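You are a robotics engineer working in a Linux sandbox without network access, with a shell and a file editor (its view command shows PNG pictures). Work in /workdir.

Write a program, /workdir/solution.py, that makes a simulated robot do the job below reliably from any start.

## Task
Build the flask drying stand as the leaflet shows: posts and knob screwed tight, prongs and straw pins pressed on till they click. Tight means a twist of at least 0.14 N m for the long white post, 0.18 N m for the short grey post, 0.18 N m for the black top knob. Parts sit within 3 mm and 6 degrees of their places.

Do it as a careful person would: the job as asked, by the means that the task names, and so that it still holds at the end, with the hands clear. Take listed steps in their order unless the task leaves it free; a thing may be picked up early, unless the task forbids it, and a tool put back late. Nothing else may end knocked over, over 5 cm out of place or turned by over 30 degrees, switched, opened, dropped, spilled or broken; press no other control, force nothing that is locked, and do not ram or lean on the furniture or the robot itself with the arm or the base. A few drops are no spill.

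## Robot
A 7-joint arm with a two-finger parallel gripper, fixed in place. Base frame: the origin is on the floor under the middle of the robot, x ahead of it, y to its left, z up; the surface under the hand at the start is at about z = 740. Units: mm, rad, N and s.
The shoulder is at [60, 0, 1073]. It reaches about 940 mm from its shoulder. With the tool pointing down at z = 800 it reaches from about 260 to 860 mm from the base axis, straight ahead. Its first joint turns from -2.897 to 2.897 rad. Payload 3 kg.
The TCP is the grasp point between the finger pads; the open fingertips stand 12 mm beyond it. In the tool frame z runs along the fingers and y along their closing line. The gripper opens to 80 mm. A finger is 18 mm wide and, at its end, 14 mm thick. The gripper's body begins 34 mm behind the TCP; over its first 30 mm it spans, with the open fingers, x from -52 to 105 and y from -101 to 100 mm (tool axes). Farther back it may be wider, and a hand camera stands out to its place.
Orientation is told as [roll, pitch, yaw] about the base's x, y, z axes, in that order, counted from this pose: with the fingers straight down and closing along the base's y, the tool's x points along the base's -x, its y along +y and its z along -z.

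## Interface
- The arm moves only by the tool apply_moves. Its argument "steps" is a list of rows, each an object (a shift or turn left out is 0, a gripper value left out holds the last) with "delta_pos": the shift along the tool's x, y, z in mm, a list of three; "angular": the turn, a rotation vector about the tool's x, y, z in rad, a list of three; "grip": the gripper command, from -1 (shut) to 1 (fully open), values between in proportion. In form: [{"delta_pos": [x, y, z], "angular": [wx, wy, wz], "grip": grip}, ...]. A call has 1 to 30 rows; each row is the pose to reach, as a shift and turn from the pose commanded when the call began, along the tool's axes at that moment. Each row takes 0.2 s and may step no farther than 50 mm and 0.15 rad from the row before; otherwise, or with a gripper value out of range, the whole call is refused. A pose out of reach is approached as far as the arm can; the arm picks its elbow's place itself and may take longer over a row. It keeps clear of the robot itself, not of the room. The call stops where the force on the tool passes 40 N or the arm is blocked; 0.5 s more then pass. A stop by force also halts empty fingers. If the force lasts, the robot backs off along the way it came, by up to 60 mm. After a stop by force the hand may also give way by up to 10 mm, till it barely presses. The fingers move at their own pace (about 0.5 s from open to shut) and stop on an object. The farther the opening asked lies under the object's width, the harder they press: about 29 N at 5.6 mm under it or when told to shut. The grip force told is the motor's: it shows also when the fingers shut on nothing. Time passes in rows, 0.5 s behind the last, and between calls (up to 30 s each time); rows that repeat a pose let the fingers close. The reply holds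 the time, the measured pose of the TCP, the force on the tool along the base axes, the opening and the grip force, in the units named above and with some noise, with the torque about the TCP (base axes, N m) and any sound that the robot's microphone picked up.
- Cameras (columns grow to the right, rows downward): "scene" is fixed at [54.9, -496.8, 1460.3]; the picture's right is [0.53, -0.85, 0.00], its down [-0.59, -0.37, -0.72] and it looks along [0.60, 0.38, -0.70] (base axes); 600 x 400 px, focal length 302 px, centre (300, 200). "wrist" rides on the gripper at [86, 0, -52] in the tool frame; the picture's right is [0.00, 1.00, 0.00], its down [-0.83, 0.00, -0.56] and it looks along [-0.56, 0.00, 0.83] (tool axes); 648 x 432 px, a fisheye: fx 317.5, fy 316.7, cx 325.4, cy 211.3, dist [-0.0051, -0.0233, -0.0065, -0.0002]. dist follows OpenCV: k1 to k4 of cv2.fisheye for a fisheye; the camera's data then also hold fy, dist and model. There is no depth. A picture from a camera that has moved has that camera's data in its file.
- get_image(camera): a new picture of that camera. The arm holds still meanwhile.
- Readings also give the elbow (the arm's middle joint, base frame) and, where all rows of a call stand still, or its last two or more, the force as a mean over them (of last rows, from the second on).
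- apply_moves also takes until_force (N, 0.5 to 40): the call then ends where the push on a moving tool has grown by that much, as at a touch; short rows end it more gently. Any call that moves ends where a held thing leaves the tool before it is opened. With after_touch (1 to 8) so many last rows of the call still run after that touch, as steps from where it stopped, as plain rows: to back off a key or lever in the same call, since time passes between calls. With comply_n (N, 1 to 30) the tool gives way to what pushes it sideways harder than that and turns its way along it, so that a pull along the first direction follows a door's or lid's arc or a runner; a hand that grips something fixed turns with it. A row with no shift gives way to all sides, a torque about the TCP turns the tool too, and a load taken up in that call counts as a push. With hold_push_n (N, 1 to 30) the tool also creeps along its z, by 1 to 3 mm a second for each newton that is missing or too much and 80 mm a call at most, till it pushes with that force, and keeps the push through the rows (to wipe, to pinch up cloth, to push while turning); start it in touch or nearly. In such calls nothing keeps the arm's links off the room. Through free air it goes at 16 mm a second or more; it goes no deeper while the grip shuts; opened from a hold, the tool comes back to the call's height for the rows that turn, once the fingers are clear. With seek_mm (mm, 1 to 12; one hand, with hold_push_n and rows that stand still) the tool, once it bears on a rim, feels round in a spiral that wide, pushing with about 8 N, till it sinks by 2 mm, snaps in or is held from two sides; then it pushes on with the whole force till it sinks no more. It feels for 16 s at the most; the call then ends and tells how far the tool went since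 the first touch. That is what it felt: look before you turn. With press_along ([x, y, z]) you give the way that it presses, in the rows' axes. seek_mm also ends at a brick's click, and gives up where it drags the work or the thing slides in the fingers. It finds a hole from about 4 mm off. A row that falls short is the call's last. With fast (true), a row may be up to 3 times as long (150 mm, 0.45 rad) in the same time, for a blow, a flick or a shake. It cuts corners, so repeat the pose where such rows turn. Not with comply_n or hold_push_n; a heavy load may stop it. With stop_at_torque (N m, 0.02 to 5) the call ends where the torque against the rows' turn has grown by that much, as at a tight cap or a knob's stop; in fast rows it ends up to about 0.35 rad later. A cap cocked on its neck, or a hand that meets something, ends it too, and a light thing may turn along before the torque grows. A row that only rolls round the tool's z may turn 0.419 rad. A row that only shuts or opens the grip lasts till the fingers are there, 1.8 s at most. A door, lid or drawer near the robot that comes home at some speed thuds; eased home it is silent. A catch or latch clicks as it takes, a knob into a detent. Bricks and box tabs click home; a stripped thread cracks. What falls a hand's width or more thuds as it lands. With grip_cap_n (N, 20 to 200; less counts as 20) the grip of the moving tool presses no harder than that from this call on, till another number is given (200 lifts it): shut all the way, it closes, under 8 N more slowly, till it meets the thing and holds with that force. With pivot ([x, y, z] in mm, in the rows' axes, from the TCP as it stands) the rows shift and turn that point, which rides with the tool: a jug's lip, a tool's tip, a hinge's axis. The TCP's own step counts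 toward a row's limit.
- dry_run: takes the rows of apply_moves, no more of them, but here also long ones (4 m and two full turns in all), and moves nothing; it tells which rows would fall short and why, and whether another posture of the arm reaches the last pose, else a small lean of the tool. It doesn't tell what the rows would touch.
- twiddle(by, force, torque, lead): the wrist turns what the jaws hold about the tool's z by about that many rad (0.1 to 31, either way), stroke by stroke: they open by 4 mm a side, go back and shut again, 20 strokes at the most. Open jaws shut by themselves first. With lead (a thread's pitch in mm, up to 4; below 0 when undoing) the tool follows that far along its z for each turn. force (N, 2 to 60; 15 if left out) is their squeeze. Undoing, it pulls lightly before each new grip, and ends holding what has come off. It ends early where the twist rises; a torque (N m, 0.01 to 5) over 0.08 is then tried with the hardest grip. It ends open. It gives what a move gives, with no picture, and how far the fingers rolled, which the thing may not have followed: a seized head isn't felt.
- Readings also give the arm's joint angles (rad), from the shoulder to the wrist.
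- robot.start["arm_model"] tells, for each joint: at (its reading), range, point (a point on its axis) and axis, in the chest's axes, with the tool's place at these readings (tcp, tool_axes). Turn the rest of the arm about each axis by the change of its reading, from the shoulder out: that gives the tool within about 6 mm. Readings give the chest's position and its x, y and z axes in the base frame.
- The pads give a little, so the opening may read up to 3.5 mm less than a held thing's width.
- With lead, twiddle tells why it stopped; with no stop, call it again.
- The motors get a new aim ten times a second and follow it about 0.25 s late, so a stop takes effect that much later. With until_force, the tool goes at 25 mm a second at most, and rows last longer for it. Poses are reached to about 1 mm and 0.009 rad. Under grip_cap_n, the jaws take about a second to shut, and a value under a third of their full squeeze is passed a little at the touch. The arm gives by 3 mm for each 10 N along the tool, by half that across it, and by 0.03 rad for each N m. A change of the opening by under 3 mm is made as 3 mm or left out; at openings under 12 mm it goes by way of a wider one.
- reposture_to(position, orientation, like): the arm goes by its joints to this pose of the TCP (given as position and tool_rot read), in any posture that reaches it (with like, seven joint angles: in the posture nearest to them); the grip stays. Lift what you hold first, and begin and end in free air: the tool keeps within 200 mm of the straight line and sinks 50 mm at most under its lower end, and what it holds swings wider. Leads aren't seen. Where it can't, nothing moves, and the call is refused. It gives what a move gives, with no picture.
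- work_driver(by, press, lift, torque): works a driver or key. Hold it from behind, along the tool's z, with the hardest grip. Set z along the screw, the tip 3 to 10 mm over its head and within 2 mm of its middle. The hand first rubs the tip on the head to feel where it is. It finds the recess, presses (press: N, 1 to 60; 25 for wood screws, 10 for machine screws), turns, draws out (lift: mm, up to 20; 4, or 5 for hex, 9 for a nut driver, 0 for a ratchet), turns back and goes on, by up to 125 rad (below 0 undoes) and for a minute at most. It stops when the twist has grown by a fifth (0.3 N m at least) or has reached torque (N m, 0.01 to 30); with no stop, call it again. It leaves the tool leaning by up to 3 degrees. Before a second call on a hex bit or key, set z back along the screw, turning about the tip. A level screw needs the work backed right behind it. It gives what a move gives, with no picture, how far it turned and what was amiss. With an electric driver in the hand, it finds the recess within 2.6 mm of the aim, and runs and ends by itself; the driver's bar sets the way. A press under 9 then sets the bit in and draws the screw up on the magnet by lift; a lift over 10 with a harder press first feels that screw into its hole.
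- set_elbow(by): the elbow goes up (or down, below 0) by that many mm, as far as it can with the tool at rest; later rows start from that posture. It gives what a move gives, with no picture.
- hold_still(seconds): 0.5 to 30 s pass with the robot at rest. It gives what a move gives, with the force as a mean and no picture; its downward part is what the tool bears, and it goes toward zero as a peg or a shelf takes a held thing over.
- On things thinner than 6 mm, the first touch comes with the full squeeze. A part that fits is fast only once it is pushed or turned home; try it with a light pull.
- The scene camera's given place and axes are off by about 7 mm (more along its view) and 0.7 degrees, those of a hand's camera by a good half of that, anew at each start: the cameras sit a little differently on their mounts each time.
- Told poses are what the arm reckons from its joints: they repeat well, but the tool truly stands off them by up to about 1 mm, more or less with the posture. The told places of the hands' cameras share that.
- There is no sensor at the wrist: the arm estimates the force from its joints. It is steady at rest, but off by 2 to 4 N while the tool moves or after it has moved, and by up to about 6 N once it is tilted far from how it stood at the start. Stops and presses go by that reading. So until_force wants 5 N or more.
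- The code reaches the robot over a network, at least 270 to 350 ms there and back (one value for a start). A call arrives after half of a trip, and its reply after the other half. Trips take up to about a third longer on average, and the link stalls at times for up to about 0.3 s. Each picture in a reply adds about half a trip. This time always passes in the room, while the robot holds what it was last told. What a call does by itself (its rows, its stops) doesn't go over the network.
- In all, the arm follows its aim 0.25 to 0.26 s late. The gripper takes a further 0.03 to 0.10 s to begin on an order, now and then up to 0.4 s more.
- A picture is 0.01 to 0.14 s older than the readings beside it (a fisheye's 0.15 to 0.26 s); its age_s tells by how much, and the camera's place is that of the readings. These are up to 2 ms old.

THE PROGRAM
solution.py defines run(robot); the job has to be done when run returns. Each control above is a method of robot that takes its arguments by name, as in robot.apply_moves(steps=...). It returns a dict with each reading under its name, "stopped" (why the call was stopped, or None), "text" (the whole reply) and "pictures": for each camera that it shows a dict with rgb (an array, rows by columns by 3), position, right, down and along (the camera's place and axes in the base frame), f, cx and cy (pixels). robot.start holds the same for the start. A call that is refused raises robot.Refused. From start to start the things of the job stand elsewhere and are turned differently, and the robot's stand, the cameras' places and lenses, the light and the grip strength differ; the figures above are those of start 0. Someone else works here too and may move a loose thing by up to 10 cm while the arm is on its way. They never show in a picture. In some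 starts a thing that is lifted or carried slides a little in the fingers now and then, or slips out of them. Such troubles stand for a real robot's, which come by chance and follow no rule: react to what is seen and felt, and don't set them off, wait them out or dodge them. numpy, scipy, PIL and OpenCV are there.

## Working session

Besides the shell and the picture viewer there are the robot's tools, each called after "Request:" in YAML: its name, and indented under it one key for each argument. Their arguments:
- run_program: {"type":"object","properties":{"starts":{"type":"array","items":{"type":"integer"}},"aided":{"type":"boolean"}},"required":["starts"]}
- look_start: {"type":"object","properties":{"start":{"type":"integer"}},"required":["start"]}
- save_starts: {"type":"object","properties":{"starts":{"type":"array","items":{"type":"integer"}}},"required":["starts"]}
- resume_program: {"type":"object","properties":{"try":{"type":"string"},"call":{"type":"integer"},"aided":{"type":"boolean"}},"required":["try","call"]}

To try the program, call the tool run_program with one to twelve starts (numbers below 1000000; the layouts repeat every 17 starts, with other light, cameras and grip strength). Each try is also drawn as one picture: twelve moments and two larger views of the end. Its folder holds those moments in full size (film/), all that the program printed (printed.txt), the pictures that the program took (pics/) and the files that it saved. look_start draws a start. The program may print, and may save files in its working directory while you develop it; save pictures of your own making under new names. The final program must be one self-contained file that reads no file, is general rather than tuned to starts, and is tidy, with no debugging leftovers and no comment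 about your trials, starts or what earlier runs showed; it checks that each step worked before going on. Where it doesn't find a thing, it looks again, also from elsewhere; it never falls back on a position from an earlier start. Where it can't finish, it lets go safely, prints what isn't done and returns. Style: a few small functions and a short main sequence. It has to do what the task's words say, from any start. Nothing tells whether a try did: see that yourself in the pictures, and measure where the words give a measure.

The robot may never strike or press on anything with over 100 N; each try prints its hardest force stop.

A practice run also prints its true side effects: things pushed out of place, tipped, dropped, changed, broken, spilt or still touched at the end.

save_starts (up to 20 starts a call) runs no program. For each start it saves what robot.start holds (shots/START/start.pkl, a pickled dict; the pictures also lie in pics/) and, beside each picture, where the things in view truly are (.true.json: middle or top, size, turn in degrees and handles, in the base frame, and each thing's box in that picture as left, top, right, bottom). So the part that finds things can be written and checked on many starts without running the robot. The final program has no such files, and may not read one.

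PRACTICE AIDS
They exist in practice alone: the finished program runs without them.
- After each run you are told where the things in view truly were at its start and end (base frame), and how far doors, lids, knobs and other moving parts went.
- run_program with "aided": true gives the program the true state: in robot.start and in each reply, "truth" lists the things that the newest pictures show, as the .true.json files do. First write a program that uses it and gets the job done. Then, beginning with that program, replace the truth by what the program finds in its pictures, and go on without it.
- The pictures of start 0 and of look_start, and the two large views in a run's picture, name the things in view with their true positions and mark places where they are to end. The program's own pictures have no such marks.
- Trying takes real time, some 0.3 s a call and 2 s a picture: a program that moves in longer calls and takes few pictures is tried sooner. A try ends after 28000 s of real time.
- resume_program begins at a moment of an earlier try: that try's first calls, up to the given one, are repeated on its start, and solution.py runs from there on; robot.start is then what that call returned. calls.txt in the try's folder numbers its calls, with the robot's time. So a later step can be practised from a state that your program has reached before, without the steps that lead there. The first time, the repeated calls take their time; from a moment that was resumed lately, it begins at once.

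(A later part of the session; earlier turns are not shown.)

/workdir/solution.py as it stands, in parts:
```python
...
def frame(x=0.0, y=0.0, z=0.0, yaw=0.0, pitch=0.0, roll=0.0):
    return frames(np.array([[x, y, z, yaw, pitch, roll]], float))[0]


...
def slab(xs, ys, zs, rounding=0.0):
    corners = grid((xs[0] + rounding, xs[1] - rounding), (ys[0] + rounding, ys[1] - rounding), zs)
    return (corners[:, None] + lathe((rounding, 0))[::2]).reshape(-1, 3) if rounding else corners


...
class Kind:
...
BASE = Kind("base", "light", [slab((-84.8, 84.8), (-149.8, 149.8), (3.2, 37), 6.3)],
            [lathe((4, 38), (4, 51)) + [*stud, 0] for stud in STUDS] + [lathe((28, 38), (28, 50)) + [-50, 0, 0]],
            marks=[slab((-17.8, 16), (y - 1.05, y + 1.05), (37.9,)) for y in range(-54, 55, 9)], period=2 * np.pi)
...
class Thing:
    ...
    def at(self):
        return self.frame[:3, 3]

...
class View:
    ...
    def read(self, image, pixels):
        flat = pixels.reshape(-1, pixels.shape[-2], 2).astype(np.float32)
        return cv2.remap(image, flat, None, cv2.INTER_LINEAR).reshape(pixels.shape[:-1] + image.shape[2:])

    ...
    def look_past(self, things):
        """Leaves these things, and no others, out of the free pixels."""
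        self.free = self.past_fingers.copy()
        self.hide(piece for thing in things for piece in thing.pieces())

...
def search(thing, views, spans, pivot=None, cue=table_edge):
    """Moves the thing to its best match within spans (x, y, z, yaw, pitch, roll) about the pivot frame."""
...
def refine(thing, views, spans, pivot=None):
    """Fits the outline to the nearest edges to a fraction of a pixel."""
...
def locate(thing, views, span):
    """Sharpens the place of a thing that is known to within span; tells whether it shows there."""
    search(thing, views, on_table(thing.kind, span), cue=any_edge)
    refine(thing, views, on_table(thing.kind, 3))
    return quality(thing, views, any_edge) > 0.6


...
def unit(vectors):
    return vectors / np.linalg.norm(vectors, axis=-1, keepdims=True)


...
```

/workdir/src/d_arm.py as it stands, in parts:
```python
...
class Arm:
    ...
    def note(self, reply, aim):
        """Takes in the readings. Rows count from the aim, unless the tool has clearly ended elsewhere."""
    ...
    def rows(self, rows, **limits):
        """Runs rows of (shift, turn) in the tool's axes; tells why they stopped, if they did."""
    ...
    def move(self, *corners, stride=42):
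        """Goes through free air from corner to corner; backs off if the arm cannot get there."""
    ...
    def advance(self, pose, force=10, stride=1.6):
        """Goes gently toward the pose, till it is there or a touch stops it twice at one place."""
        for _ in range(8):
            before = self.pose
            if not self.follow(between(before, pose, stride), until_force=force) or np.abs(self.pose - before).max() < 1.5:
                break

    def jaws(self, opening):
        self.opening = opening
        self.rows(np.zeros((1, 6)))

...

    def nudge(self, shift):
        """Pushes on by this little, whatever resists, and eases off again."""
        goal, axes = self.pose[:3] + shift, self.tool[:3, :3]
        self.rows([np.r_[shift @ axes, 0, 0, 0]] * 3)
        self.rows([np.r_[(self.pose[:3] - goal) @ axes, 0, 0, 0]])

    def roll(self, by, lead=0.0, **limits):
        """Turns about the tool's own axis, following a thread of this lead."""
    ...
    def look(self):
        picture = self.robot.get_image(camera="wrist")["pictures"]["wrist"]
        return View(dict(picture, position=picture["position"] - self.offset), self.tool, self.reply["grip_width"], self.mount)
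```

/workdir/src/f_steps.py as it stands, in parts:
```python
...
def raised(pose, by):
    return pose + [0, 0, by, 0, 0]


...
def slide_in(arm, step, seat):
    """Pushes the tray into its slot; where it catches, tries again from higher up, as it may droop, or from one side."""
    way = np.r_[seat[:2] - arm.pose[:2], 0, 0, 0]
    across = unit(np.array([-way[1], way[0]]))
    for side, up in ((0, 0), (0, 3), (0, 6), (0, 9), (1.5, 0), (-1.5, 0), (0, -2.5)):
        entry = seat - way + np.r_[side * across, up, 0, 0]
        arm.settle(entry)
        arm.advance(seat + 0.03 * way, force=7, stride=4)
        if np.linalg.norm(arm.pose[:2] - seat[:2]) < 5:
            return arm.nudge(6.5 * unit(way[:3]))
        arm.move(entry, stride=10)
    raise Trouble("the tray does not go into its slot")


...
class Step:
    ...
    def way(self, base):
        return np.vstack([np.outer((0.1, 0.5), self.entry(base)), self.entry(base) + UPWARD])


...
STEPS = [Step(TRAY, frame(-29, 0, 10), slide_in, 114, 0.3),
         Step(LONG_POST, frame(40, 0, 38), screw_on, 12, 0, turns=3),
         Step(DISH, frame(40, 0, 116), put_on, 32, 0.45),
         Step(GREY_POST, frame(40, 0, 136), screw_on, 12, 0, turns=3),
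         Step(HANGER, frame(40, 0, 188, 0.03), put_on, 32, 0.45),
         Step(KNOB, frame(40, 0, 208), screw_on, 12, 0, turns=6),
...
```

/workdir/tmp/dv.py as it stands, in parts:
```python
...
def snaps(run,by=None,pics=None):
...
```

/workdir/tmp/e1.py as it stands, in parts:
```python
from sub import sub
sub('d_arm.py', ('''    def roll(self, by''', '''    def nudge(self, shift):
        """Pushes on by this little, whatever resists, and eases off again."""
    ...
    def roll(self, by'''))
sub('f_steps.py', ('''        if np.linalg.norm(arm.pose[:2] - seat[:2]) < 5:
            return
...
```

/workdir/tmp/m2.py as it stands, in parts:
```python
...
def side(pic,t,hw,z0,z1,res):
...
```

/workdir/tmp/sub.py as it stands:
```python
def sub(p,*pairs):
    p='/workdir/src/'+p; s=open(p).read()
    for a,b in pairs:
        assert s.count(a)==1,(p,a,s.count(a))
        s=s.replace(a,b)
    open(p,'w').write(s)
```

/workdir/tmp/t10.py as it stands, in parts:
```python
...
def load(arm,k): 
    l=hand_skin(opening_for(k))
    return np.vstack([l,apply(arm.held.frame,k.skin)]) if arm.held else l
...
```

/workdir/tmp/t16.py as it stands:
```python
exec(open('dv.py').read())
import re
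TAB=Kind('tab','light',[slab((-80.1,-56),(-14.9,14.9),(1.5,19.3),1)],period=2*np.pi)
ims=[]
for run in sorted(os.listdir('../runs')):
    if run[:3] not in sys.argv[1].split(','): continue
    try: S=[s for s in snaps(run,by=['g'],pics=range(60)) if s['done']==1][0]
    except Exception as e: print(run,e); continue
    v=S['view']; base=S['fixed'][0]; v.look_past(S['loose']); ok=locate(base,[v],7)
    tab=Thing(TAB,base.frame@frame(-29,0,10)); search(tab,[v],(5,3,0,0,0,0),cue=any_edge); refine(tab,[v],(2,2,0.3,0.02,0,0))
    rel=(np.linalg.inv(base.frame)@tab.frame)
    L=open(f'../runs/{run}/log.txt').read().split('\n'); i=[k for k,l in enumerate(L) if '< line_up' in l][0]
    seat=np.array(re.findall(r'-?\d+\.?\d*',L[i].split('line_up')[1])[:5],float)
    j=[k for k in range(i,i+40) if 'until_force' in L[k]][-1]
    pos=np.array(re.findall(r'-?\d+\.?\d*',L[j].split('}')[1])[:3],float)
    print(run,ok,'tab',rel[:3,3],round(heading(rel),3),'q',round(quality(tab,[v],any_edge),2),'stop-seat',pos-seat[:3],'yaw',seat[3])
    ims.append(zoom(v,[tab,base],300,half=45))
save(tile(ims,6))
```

```bash
cd /workdir/tmp && sed -i "s/j=\[k for k in range(i,i+40) if 'until_force' in L\[k\]\]\[-1\]/j=[k for k in range(i,i+40) if \"'until_force': 7\" in L[k]][-1]/; s/^save(tile(ims,6))/save('a.png',tile(ims,6))/" t16.py && sed -i "s/'stop-seat',pos-seat\[:3\]/'stop-seat',pos-seat[:3],'z',pos[2],L[j].split('}')[1].split('j [')[0].split(']',1)[1],'TOUCH' * ('stopped' in L[j])/" t16.py && python t16.py 029,031,032 | sed -E 's/ +/ /g' | cut -c1-200; cat crop.py | head -20
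```

```text
029_start29 True tab [-29.57 0.07 10.59] 0.003 q 0.9 stop-seat [-1.22 -0.25 1.81] z 769.1 [ 0. -0.01 -0. ] F [-1. 2. -1.] Tz -0.01 w 29.3 TOUCH yaw -0.0
029_start30 True tab [-31.75 0.77 9.22] 0.001 q 0.94 stop-seat [-3.33 0.43 2.28] z 769.4 [-0. 0. 0.01] F [-1. -0. 1.] Tz -0.04 w 29.2 TOUCH yaw 0.01
029_start31 True tab [-29.46 0.6 6.86] -0.003 q 0.71 stop-seat [-0.68 0.69 0.98] z 768.3 [ 0. 0. -3.14] F [-3. -0. 0.] Tz -0.28 w 29.4 TOUCH yaw 3.14
029_start32 True tab [-29.06 0.6 8.66] 0.0 q 0.88 stop-seat [1.73 0.59 0.98] z 768.1 [0. 0. 0.] F [-2. 1. -3.] Tz -0.15 w 29.7 TOUCH yaw 0.0
029_start33 True tab [-28.53 -0.19 7.89] 0.001 q 0.89 stop-seat [2.15 0.02 1.02] z 767.8 [ 0. 0. -0.01] F [-4. 1. 0.] Tz -0.17 w 29.2 yaw -0.01
029_start35 True tab [-29.06 -0.36 8.56] -0.0 q 0.88 stop-seat [0.61 0.43 1.54] z 768.2 [-0. 0.01 -0. ] F [-6. 2. 0.] Tz -0.11 w 29.2 yaw -0.0
029_start36 True tab [-29.01 0.72 8.31] 0.002 q 0.88 stop-seat [-0.18 0.43 2.27] z 769.0 [-0. 0. 0.] F [-1. -2. 1.] Tz 0.04 w 29.3 TOUCH yaw 0.01
029_start37 True tab [-29.33 1.66 6.81] 0.01 q 0.73 stop-seat [0.44 0.1 2.03] z 769.2 [-0. 0.01 -3.14] F [-2. -1. 1.] Tz 0.01 w 29.4 TOUCH yaw 3.14
029_start38 True tab [-29.03 -0.26 8.71] 0.002 q 0.91 stop-seat [-0.06 0.07 0.87] z 767.9 [-0. -0.01 0.01] F [-2. 1. 2.] Tz -0.1 w 29.6 TOUCH yaw 0.01
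029_start39 True tab [-31.19 1.35 9.23] 0.01 q 0.92 stop-seat [-3.44 -0.04 0.96] z 768.0 [ 0. -0. 0.] F [-2. 2. -3.] Tz -0.09 w 29.2 TOUCH yaw -0.0
029_start41 True tab [-29.39 -0.25 8.74] -0.002 q 0.9 stop-seat [1.41 0.16 0.69] z 768.3 [0. 0. 0.01] F [-4. -1. -1.] Tz -0.12 w 29.4 yaw 0.01
029_start51 True tab [-28.9 -0.56 7.84] -0.004 q 0.89 stop-seat [-0.54 -0.08 1.14] z 768.6 [0. 0. 0.] F [-3. 1. -2.] Tz -0.18 w 29.4 TOUCH yaw 0.0
031_start40 True tab [-29.57 1.47 10.6 ] 0.019 q 0.85 stop-seat [-1.3 -0.43 0.55] z 767.2 [ 0. 0. -0.01] F [ 1. -1. 0.] Tz 0.16 w 29.4 TOUCH yaw -0.01
031_start42 True tab [-32.15 0.55 10.34] 0.007 q 0.93 stop-seat [-1.29 -0.42 -0.07] z 767.0 [-0. -0. -0.] F [-2. -1. -1.] Tz -0.06 w 29.6 TOUCH yaw -0.0
031_start43 True tab [-29.13 0.51 8.56] 0.002 q 0.88 stop-seat [-1.2 -0.27 0.61] z 767.4 [ 0. -0. 0.] F [-2. -1. -1.] Tz -0.12 w 29.4 TOUCH yaw 0.0
031_start44 True tab [-28.86 0. 8.72] -0.004 q 0.92 stop-seat [ 2.2 -0.18 0.76] z 768.9 [ 0. 0.08 -0. ] F [-5. -1. -1.] Tz 0.28 w 29.5 yaw -0.0
031_start45 True tab [-29.41 0.76 8.97] -0.0 q 0.9 stop-seat [ 0.7 -0.4 0.16] z 766.7 [ 0. 0. -0.01] F [-4. 0. -2.] Tz 0.08 w 29.3 TOUCH yaw -0.01
031_start46 True tab [-31.88 -1.15 9.69] -0.004 q 0.93 stop-seat [-2.39 -0.52 -0.06] z 767.2 [ 0. -0. 0.] F [-2. -1. -1.] Tz 0.09 w 29.4 TOUCH yaw 0.0
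031_start47 True tab [-29.54 1.47 10.42] 0.011 q 0.82 stop-seat [-108.61 -0.03 0.82] z 768.0 [-0. -0.01 0. ] F [-3. 0. -2.] Tz -0.17 w 29.4 TOUCH yaw 0.0
031_start48 True tab [-27.81 -0.52 8.25] -0.014 q 0.71 stop-seat [0.08 0.3 1.2 ] z 768.1 [ 0. -0. 3.13] F [-1. -1. 2.] Tz -0.02 w 29.3 TOUCH yaw 3.13
031_start49 True tab [-29.09 -0.42 8.71] 0.006 q 0.89 stop-seat [-1.01 -0.71 1.42] z 768.3 [-0. -0. 0.] F [-1. -0. 1.] Tz 0.08 w 29.4 TOUCH yaw 0.0
031_start50 True tab [-32.13 0.54 9.71] 0.001 q 0.93 stop-seat [-1.33 0.46 1.14] z 768.8 [-0. 0. -0.01] F [-1. 1. -1.] Tz -0.05 w 29.4 TOUCH yaw -0.01
031_start52 True tab [-28.76 -1.19 8.25] -0.005 q 0.89 stop-seat [ 1.52 -0.38 0.71] z 768.1 [-0.01 0. -0.01] F [-6. 0. -1.] Tz 0.08 w 29.6 yaw -0.01
031_start53 True tab [-28.87 -0.84 8.42] -0.001 q 0.9 stop-seat [ 2.2 -0.19 1.46] z 768.6 [-0. 0. -0.] F [-6. 1. -0.] Tz 0.13 w 29.4 yaw -0.0
032_start54 True tab [-28.98 -0.24 7.09] -0.009 q 0.7 stop-seat [ 0.13 -0.6 1.47] z 768.3 [0. 0. 3.13] F [-2. 2. -3.] Tz 0.07 w 29.6 TOUCH yaw 3.13
032_start55 True tab [-28.02 1.34 8.13] 0.006 q 0.65 stop-seat [-0.11 -0.23 1.33] z 768.5 [ 0. -0. 3.14] F [-2. -0. -0.] Tz 0.19 w 29.0 TOUCH yaw 3.14
032_start56 True tab [-29.46 0.86 10.99] 0.013 q 0.88 stop-seat [ 1.83 -0.49 0.08] z 766.5 [-0. 0. 0.] F [-5. 0. -2.] Tz 0.1 w 29.4 yaw 0.0
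032_start57 True tab [-28.92 -0.78 8.14] -0.001 q 0.83 stop-seat [-1.07 0.23 0.89] z 767.8 [ 0. 0. -0.01] F [-2. 0. -0.] Tz 0.19 w 29.2 TOUCH yaw -0.01
032_start58 True tab [-28.63 -0.25 8.01] -0.002 q 0.9 stop-seat [ 1.41 -0.2 1.46] z 768.6 [ 0. -0. 0.01] F [-6. -0. -1.] Tz -0.02 w 29.2 yaw 0.01
032_start59 True tab [-31.8 -0.19 9.37] -0.001 q 0.92 stop-seat [-3.18 0.43 1.64] z 768.7 [-0. 0. -0.] F [-3. -0. 0.] Tz 0.06 w 29.3 TOUCH yaw 0.0
032_start60 True tab [-29.22 1.09 8.84] 0.004 q 0.89 stop-seat [ 0.25 -1.03 1.6 ] z 768.6 [-0. 0. -0.] F [-1. -3. -0.] Tz 0.02 w 29.5 TOUCH yaw -0.0
032_start61 True tab [-32.03 -0.51 10.11] -0.001 q 0.93 stop-seat [-0.92 -0.65 0.49] z 768.2 [-0. 0.08 -0.01] F [ 0. -1. -1.] Tz -0.01 w 29.4 TOUCH yaw -0.0
032_start62 True tab [-28.93 -0.77 8.2 ] 0.0 q 0.91 stop-seat [ 1.52 -0.08 1.07] z 767.7 [-0. 0. 0.01] F [-7. 2. 1.] Tz -0.37 w 29.5 yaw 0.01
032_start63 True tab [-29.02 0.78 8.39] 0.0 q 0.91 stop-seat [-0.13 -0.21 1.69] z 768.9 [ 0. -0. -0.01] F [-3. 1. 0.] Tz 0.21 w 29.4 TOUCH yaw -0.01
032_start64 list index out of range
032_start65 True tab [-28.76 0.15 7.56] -0.006 q 0.75 stop-seat [0.51 0.41 1.18] z 767.5 [ 0. 0. -3.14] F [-1. -1. 1.] Tz 0.04 w 29.5 TOUCH yaw 3.15
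import sys; sys.path.insert(0,'/workdir')
from lib0 import *
def virt(pic,t,half=60,n=360):
    # upright pinhole view aimed at t, +-half mm at t
    o=np.asarray(pic['position']); t=np.asarray(t,float); d=t-o; d/=np.linalg.norm(d)
    r=np.cross(d,[0,0,1.]); r/=np.linalg.norm(r); dn=np.cross(d,r)
    g=(np.arange(n)-(n-1)/2)*2*half/n
    P=t+g[None,:,None]*r+g[:,None,None]*dn
    uv=project(pic,P).astype(np.float32)
    return cv2.remap(pic['rgb'],uv[...,0],uv[...,1],cv2.INTER_CUBIC)
def grid(L,c):
    L=list(L)
    while len(L)%c: L.append(L[0]*0)
    return np.vstack([np.hstack(L[i:i+c]) for i in range(0,len(L),c)])
def save(n,im): cv2.imwrite('/workdir/tmp/'+n+'.png',im[...,::-1])
def ortho(pic,c,z,hx,hy,res,yaw=0):
    # rows: +x at top ; columns: +y at left
    u=np.arange(hx,-hx-1e-6,-res); v=np.arange(hy,-hy-1e-6,-res)
    U,V=np.meshgrid(u,v,indexing='ij'); cs,sn=np.cos(yaw),np.sin(yaw)
    P=np.stack([c[0]+cs*U-sn*V,c[1]+sn*U+cs*V,np.full_like(U,z)],-1)
```

```bash
cd /workdir/tmp && cat > e2.py <<'EOF'
from sub import sub
sub('d_arm.py', ('''    def nudge(self, shift):
        """Pushes on by this little, whatever resists, and eases off again."""
        goal, axes = self.pose[:3] + shift, self.tool[:3, :3]
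        self.rows([np.r_[shift @ axes, 0, 0, 0]] * 3)
        self.rows([np.r_[(self.pose[:3] - goal) @ axes, 0, 0, 0]])

''', ''))
sub('f_steps.py', ('''            return arm.nudge(6.5 * unit(way[:3]))
''', '''            return
'''), ('arm.advance(seat + 0.03 * way, force=7, stride=4)', 'arm.advance(raised(seat, -3) + 0.04 * way, force=7, stride=4)'),
('''    """Pushes the tray into its slot; where it catches, tries again from higher up, as it may droop, or from one side."""''',
 '''    """Pushes the tray into its slot, ending low so that its tab passes under the slot's roof.

    Where it catches, tries again from higher up, as it may droop, or from one side.
    """'''))
EOF
python e2.py; cd ..
cat > tmp/mktray <<'EOF'
#!/usr/bin/env python
# mktray run : solution.py that slides the tray in from that run's line_up and measures it; prints the call to resume from
import sys,re,glob,pickle
L=open(f'/workdir/runs/{sys.argv[1]}/log.txt').read().split('\n'); l=[l for l in L if '< line_up' in l][0]
call=int(l[1:5]); seat=[float(x) for x in re.findall(r'-?\d+\.?\d*',l.split('line_up')[1])[:5]]
S=[s for s in pickle.load(open(f'/workdir/runs/{sys.argv[1]}/snaps.pkl','rb')) if s['done']==1][0]
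src=''.join(open(f).read() for f in sorted(glob.glob('/workdir/src/[a-z]_*.py')))
src+=f'''
def build(arm, bench):
    arm.mount, arm.offset = np.array({S['mount'].tolist()}), np.array({S['offset'].tolist()}); arm.opening=0.
    arm.note(arm.reply, np.eye(4))
    slide_in(arm, STEPS[0], np.array({seat})); print('stop-seat', arm.pose - {seat}); arm.jaws(48); arm.move(raised(arm.pose,55),stride=20)
    v=arm.look(); base=Thing(BASE, np.array({S['fixed'][0][1].tolist()})); b0=base.at.copy(); v.look_past([]); locate(base,[v],7)
    TAB=Kind('tab','light',[slab((-80.1,-56),(-14.9,14.9),(1.5,19.3),1)],period=2*np.pi)
    tab=Thing(TAB,base.frame@frame(-29,0,10)); search(tab,[v],(5,3,0,0,0,0),cue=any_edge); refine(tab,[v],(2,2,0.3,0.02,0,0))
    print('tab',(np.linalg.inv(base.frame)@tab.frame)[:3,3],'base moved',base.at-b0)
def withdraw(arm,bench): pass
'''
open('/workdir/solution.py','w').write(src); print('call',call)
EOF
chmod +x tmp/mktray; tmp/mktray 031_start42
```

```text
call 70
```

Request:
resume_program:
  try: "031_start42"
  call: 70

```text
start 42: the program ran to its end; ended at 174 s after 7 calls; force stops 0; side effects: none; picture: runs/036_start42/film.png
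truly, at the start (base frame, mm): white drip tray middle [432.0, 141.0, 750.0], turned 68.0 degrees; green prong tip middle [693.0, 272.0, 752.0], turned 66.0 degrees; green prong tip middle [593.0, 458.0, 752.0], turned -8.0 degrees; green prong tip middle [554.0, -6.0, 752.0], turned -79.0 degrees; green prong tip middle [442.0, -45.0, 752.0], turned -87.0 degrees; brush cup middle [594.0, 363.0, 776.0], turned -86.0 degrees; green lid dish middle [555.0, -145.0, 750.0], turned -90.0 degrees; seal hanger middle [812.0, -329.0, 750.0], turned 69.0 degrees; flask prong middle [916.0, 308.0, 809.0], turned 107.0 degrees; flask prong middle [844.0, 336.0, 809.0], turned 1.0 degrees; flask prong middle [747.0, -202.0, 809.0], turned -92.0 degrees; flask prong middle [467.0, -184.0, 809.0], turned -64.0 degrees; straw pin middle [591.0, 253.0, 790.0], turned -97.0 degrees; straw pin middle [622.0, 301.0, 790.0], turned -95.0 degrees; long white post middle [523.0, -320.0, 795.0], turned -111.0 degrees; short grey post middle [716.0, -409.0, 782.0], turned -30.0 degrees
truly, at the end (base frame, mm): white drip tray middle [683.0, 81.0, 758.0], turned -90.0 degrees; green prong tip middle [693.0, 272.0, 752.0], turned 66.0 degrees; green prong tip middle [593.0, 458.0, 752.0], turned -8.0 degrees; green prong tip middle [554.0, -6.0, 752.0], turned -79.0 degrees; green prong tip middle [442.0, -45.0, 752.0], turned -87.0 degrees; brush cup middle [594.0, 363.0, 776.0], turned -86.0 degrees; green lid dish middle [555.0, -145.0, 750.0], turned -90.0 degrees; seal hanger middle [812.0, -329.0, 750.0], turned 69.0 degrees; flask prong middle [916.0, 308.0, 809.0], turned 107.0 degrees; flask prong middle [844.0, 336.0, 809.0], turned 1.0 degrees; flask prong middle [747.0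, -202.0, 809.0], turned -92.0 degrees; flask prong middle [467.0, -184.0, 809.0], turned -64.0 degrees; straw pin middle [591.0, 253.0, 790.0], turned -97.0 degrees; straw pin middle [622.0, 301.0, 790.0], turned -95.0 degrees; long white post middle [523.0, -320.0, 795.0], turned -111.0 degrees; short grey post middle [716.0, -409.0, 782.0], turned -30.0 degrees
stop-seat [ 1.21  0.18 -2.6  -0.   -0.  ]
tab [-28.7    0.83   8.16] base moved [ 0.15 -0.58  0.  ]
Not done: drip tray, long white post, lid dish, short grey post, seal hanger, top knob, brush cup, straw pin, straw pin, flask prong, flask prong, flask prong, flask prong, prong tip, prong tip, prong tip, prong tip.
```

```bash
cd /workdir && tmp/mktray 032_start59; grep -n "< line_up" runs/032_start61/log.txt | head -1
```

```text
call 70
173:[ 116 p 32 t 244.7] < line_up [ 678.02 -219.95  767.71   -0.      0.08] [-67.88   0.04  12.53]
```

Request:
resume_program:
  try: "032_start59"
  call: 70

```text
start 59: the program ran to its end; ended at 171 s after 7 calls; force stops 0; side effects: none; picture: runs/037_start59/film.png
truly, at the start (base frame, mm): white drip tray middle [432.0, 141.0, 750.0], turned 68.0 degrees; green prong tip middle [693.0, 272.0, 752.0], turned 66.0 degrees; green prong tip middle [593.0, 458.0, 752.0], turned -8.0 degrees; green prong tip middle [554.0, -6.0, 752.0], turned -79.0 degrees; green prong tip middle [442.0, -45.0, 752.0], turned -87.0 degrees; brush cup middle [594.0, 363.0, 776.0], turned -86.0 degrees; green lid dish middle [555.0, -145.0, 750.0], turned -90.0 degrees; seal hanger middle [812.0, -329.0, 750.0], turned 69.0 degrees; flask prong middle [916.0, 308.0, 809.0], turned 107.0 degrees; flask prong middle [844.0, 336.0, 809.0], turned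 1.0 degrees; flask prong middle [747.0, -202.0, 809.0], turned -92.0 degrees; flask prong middle [467.0, -184.0, 809.0], turned -64.0 degrees; straw pin middle [591.0, 253.0, 790.0], turned -97.0 degrees; straw pin middle [622.0, 301.0, 790.0], turned -95.0 degrees; long white post middle [523.0, -320.0, 795.0], turned -111.0 degrees; short grey post middle [716.0, -409.0, 782.0], turned -30.0 degrees
truly, at the end (base frame, mm): white drip tray middle [683.0, 80.0, 758.0], turned -90.0 degrees; green prong tip middle [693.0, 272.0, 752.0], turned 66.0 degrees; green prong tip middle [593.0, 458.0, 752.0], turned -8.0 degrees; green prong tip middle [554.0, -6.0, 752.0], turned -79.0 degrees; green prong tip middle [442.0, -45.0, 752.0], turned -87.0 degrees; brush cup middle [594.0, 363.0, 776.0], turned -86.0 degrees; green lid dish middle [555.0, -145.0, 750.0], turned -90.0 degrees; seal hanger middle [812.0, -329.0, 750.0], turned 69.0 degrees; flask prong middle [916.0, 308.0, 809.0], turned 107.0 degrees; flask prong middle [844.0, 336.0, 809.0], turned 1.0 degrees; flask prong middle [747.0, -202.0, 809.0], turned -92.0 degrees; straw pin middle [591.0, 253.0, 790.0], turned -97.0 degrees; straw pin middle [622.0, 301.0, 790.0], turned -95.0 degrees; short grey post middle [716.0, -409.0, 782.0], turned -30.0 degrees; black top knob middle [480.0, 292.0, 751.0], turned -153.0 degrees; drying stand base middle [725.0, 80.0, 766.0], turned -90.0 degrees
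stop-seat [-1.18 -0.07 -2.21  0.    0.  ]
tab [-29.1   -0.15   8.4 ] base moved [-0.52 -0.04  0.  ]
Not done: drip tray, long white post, lid dish, short grey post, seal hanger, top knob, brush cup, straw pin, straw pin, flask prong, flask prong, flask prong, flask prong, prong tip, prong tip, prong tip, prong tip.
```

```bash
cd /workdir && tmp/mktray 032_start61
```

```text
call 116
```

Request:
resume_program:
  try: "032_start61"
  call: 116

```text
start 61: the program ran to its end; ended at 259 s after 7 calls; force stops 0; side effects: none; picture: runs/038_start61/film.png
truly, at the start (base frame, mm): white drip tray middle [466.0, 69.0, 750.0], turned -172.0 degrees; green prong tip middle [798.0, 91.0, 752.0], turned 66.0 degrees; green prong tip middle [594.0, -208.0, 752.0], turned -169.0 degrees; green prong tip middle [562.0, -288.0, 752.0], turned -11.0 degrees; green prong tip middle [787.0, -504.0, 752.0], turned -13.0 degrees; brush cup middle [856.0, -24.0, 776.0], turned -107.0 degrees; green lid dish middle [486.0, -422.0, 750.0], turned -44.0 degrees; seal hanger middle [656.0, -520.0, 750.0], turned -6.0 degrees; flask prong middle [668.0, 123.0, 809.0], turned -156.0 degrees; flask prong middle [800.0, 216.0, 809.0], turned 146.0 degrees; flask prong middle [906.0, -275.0, 809.0], turned 65.0 degrees; flask prong middle [640.0, -618.0, 809.0], turned 114.0 degrees; straw pin middle [763.0, -2.0, 790.0], turned -73.0 degrees; straw pin middle [803.0, 45.0, 790.0], turned -92.0 degrees; long white post middle [817.0, -427.0, 795.0], turned -83.0 degrees; short grey post middle [609.0, -118.0, 782.0], turned 23.0 degrees
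truly, at the end (base frame, mm): white drip tray middle [733.0, -220.0, 758.0], turned -90.0 degrees; green prong tip middle [798.0, 91.0, 752.0], turned 66.0 degrees; green prong tip middle [529.0, -68.0, 752.0], turned 144.0 degrees; green prong tip middle [529.0, -547.0, 752.0], turned -33.0 degrees; green prong tip middle [787.0, -504.0, 752.0], turned -13.0 degrees; brush cup middle [856.0, -24.0, 776.0], turned -107.0 degrees; green lid dish middle [486.0, -422.0, 750.0], turned -44.0 degrees; seal hanger middle [656.0, -520.0, 750.0], turned -6.0 degrees; flask prong middle [668.0, 123.0, 809.0], turned -156.0 degrees; flask prong middle [800.0, 216.0, 809.0], turned 146.0 degrees; flask prong middle [625.0, 28.0, 809.0], turned -114.0 degrees; flask prong middle [640.0, -618.0, 809.0], turned 114.0 degrees; straw pin middle [763.0, -2.0, 790.0], turned -73.0 degrees; straw pin middle [803.0, 45.0, 790.0], turned -92.0 degrees; long white post middle [817.0, -427.0, 795.0], turned -83.0 degrees; short grey post middle [600.0, 221.0, 782.0], turned 27.0 degrees
stop-seat [ 1.18 -0.05 -1.79 -0.    0.  ]
tab [-29.75  -0.11   9.77] base moved [ 0.55 -0.1   0.  ]
Not done: drip tray, long white post, lid dish, short grey post, seal hanger, top knob, brush cup, straw pin, straw pin, flask prong, flask prong, flask prong, flask prong, prong tip, prong tip, prong tip, prong tip.
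```

```bash
cd /workdir && tmp/mkres 032_start64 136
```

```text
done 10
```

Request:
resume_program:
  try: "032_start64"
  call: 676

```text
start 64: the program ran to its end; ended at 1347 s after 4 calls; force stops 1, the hardest at 53 N; side effects: none; picture: runs/039_start64/film.png
truly, at the start (base frame, mm): white drip tray middle [357.0, 454.0, 750.0], turned 133.0 degrees; green prong tip middle [604.0, 57.0, 752.0], turned 149.0 degrees; green prong tip middle [627.0, 337.0, 752.0], turned -63.0 degrees; green prong tip middle [747.0, -104.0, 752.0], turned -69.0 degrees; green prong tip middle [553.0, -264.0, 752.0], turned -32.0 degrees; brush cup middle [565.0, 531.0, 776.0], turned -121.0 degrees; green lid dish middle [478.0, 147.0, 750.0], turned 163.0 degrees; seal hanger middle [534.0, -375.0, 750.0], turned 10.0 degrees; flask prong middle [807.0, 368.0, 809.0], turned -168.0 degrees; flask prong middle [771.0, 288.0, 809.0], turned 45.0 degrees; flask prong middle [680.0, -170.0, 809.0], turned -80.0 degrees; flask prong middle [593.0, -82.0, 809.0], turned -99.0 degrees; straw pin middle [603.0, 231.0, 790.0], turned -94.0 degrees; straw pin middle [853.0, 298.0, 790.0], turned -86.0 degrees; long white post middle [854.0, 6.0, 795.0], turned 26.0 degrees; short grey post middle [832.0, -381.0, 782.0], turned -99.0 degrees
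truly, at the end (base frame, mm): white drip tray middle [699.0, 83.0, 758.0], turned -93.0 degrees; green prong tip middle [551.0, -162.0, 752.0], turned -118.0 degrees; green prong tip middle [627.0, 337.0, 752.0], turned -63.0 degrees; green prong tip middle [747.0, -104.0, 752.0], turned -69.0 degrees; green prong tip middle [553.0, -264.0, 752.0], turned -32.0 degrees; brush cup middle [565.0, 531.0, 776.0], turned -121.0 degrees; green lid dish middle [458.0, 244.0, 750.0], turned 168.0 degrees; seal hanger middle [534.0, -375.0, 750.0], turned 10.0 degrees; flask prong middle [807.0, 368.0, 809.0], turned -168.0 degrees; flask prong middle [771.0, 288.0, 809.0], turned 45.0 degrees; flask prong middle [680.0, -170.0, 809.0], turned -80.0 degrees; flask prong middle [593.0, -82.0, 809.0], turned -99.0 degrees; straw pin middle [603.0, 231.0, 790.0], turned -94.0 degrees; straw pin middle [853.0, 298.0, 790.0], turned -86.0 degrees; long white post middle [783.0, 77.0, 833.0], turned 28.0 degrees; short grey post middle [832.0, -381.0, 782.0], turned -99.0 degrees
Stopped: row 1 steps farther than a row can; nothing moved.
CRASH
```

```bash
cd /workdir && cut -c1-220 runs/039_start64/log.txt | head -30; sed -n 670,680p runs/032_start64/calls.txt | cut -c1-200; grep -n "^\[ 67[3-8]" runs/032_start64/log.txt | cut -c1-200; cat runs/032_start64/printed.txt
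```

```text
[   0 p  0 t   0.0] > recover 
[   1 p  0 t1345.5]      apply 1  [ 704.8   -8.  1128.7] [ 0.29  0.35 -1.12] F [-1. -1.  2.] Tz -0.08 w 79.9 j [ 0.94  0.86 -1.58  1.61  1.28  1.72  0.54]  
[   1 p  0 t1345.5] > recover 
[   2 p  0 t1346.8]      apply 1  [ 704.8   -8.  1128.7] [ 0.29  0.35 -1.12] F [-1. -1.  2.] Tz -0.07 w 79.9 j [ 0.94  0.86 -1.58  1.61  1.28  1.72  0.54]  
[   2 p  0 t1346.8] Traceback (most recent call last):
  File "solution.py", line 1361, in run
    try: _run(_Spy(robot))
         ~~~~^^^^^^^^^^^^^
  File "solution.py", line 1292, in run
    withdraw(arm, bench)
    ~~~~~~~~^^^^^^^^^^^^
  File "solution.py", line 1280, in withdraw
    recover(arm, bench)
    ~~~~~~~^^^^^^^^^^^^
  File "solution.py", line 1320, in g
    try: r = f(*a, **k)
             ~^^^^^^^^^
  File "solution.py", line 1251, in recover
    arm.move(raised(arm.pose, 55), stride=20)
    ~~~~~~~~^^^^^^^^^^^^^^^^^^^^^^^^^^^^^^^^^
  File "solution.py", line 760, in move
    if self.follow(ahead):
       ~~~~~~~~~~~^^^^^^^
  File "solution.py", line 750, in follow
    stopped = self.rows(np.c_[moves[:, :3, 3], Rotation.from_matrix(moves[:, :3, :3]).as_rotvec()], **limits)
  File "solution.py", line 736, in rows
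    self.note(self.robot.apply_moves(steps=steps, **limits), self.aim @ last)
              ~~~~~~~~~~~~~~~~~~~~~~^^^^^^^^^^^^^^^^^^^^^^^
  File "solution.py", line 1309, in call
    r = f(**k); LAST[0] = r; _state['n'] += 1; _state['t'] = r.get('time', _state.get('t', 0))
670 1368.9 s apply_moves
671 1370.1 s apply_moves
672 1371.3 s apply_moves
673 1372.8 s apply_moves
674 1374.7 s apply_moves
675 1375.9 s apply_moves
676 1377.5 s apply_moves
677 1382.8 s apply_moves
678 1385.0 s apply_moves
679 1386.4 s apply_moves
680 1389.0 s apply_moves
986:[ 673 p129 t1372.8]      apply 3  [806.1 367.9 873.4] [-0.    0.17 -3.03] F [-0. -2. -2.] Tz -0.02 w 11.1 j [ 0.37  1.19  0.22  0.73 -0.29  1.08 -2.69]  
987:[ 673 p129 t1372.8] < fetch 0.9626161511699141 [-19.74   0.35 116.24]
988:[ 673 p129 t1372.8] > line_up 
989:[ 674 p129 t1374.7]      apply 22  [804.4 357.1 939.5] [-0.    0.17  3.12] F [-0. -2.  1.] Tz -0.04 w 0.0 j [ 0.37  1.06  0.21  0.8  -0.28  1.15 -2.56] stopped in row 5: the held thing left the to
990:[ 674 p129 t1374.7] ! line_up the flask prong slipped out of the fingers
991:[ 674 p129 t1374.7] ! carry_out the flask prong slipped out of the fingers
992:[ 674 p129 t1374.7] > recover 
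993:[ 675 p129 t1375.9]      apply 1  [804.5 357.2 939.4] [-0.    0.17  3.12] F [ 0. -2.  1.] Tz -0.02 w 18.0 j [ 0.37  1.06  0.21  0.79 -0.28  1.15 -2.57]  
994:[ 676 p129 t1377.5]      apply 4  [804.3 357.  994.6] [-0.    0.17  3.12] F [ 0. -2.  1.] Tz 0.02 w 18.0 j [ 0.38  1.05  0.21  0.67 -0.28  1.28 -2.59]  
995:[ 676 p129 t1377.5] > take_stock 
996:[ 677 p129 t1382.8]      apply 22  [ 588.2   85.7 1076.1] [-0.    0.27  0.75] F [ 0. -1.  1.] Tz 0.0 w 18.0 j [ 0.32  0.1  -0.12  1.9  -0.13  1.38 -0.5 ]  
997:[ 678 p129 t1385.0]      apply 7  [ 520.3    0.2 1081.7] [ 0.   0.3 -0. ] F [-1. -0.  0.] Tz -0.04 w 18.0 j [ 0.22 -0.09 -0.21  2.1  -0.01  1.43  0.02]  
Setback: the lid dish slipped out of the fingers.
Setback: the tray does not go into its slot.
Setback: the drip tray slid in the fingers.
Setback: the brush cup is not where it was.
Setback: the flask prong slipped out of the fingers.
Setback: the flask prong cannot be reached.
Setback: the flask prong cannot be reached.
Setback: the flask prong cannot be reached.
Setback: the flask prong cannot be reached.
Not done: flask prong, flask prong, flask prong, prong tip, prong tip, prong tip, prong tip.
```

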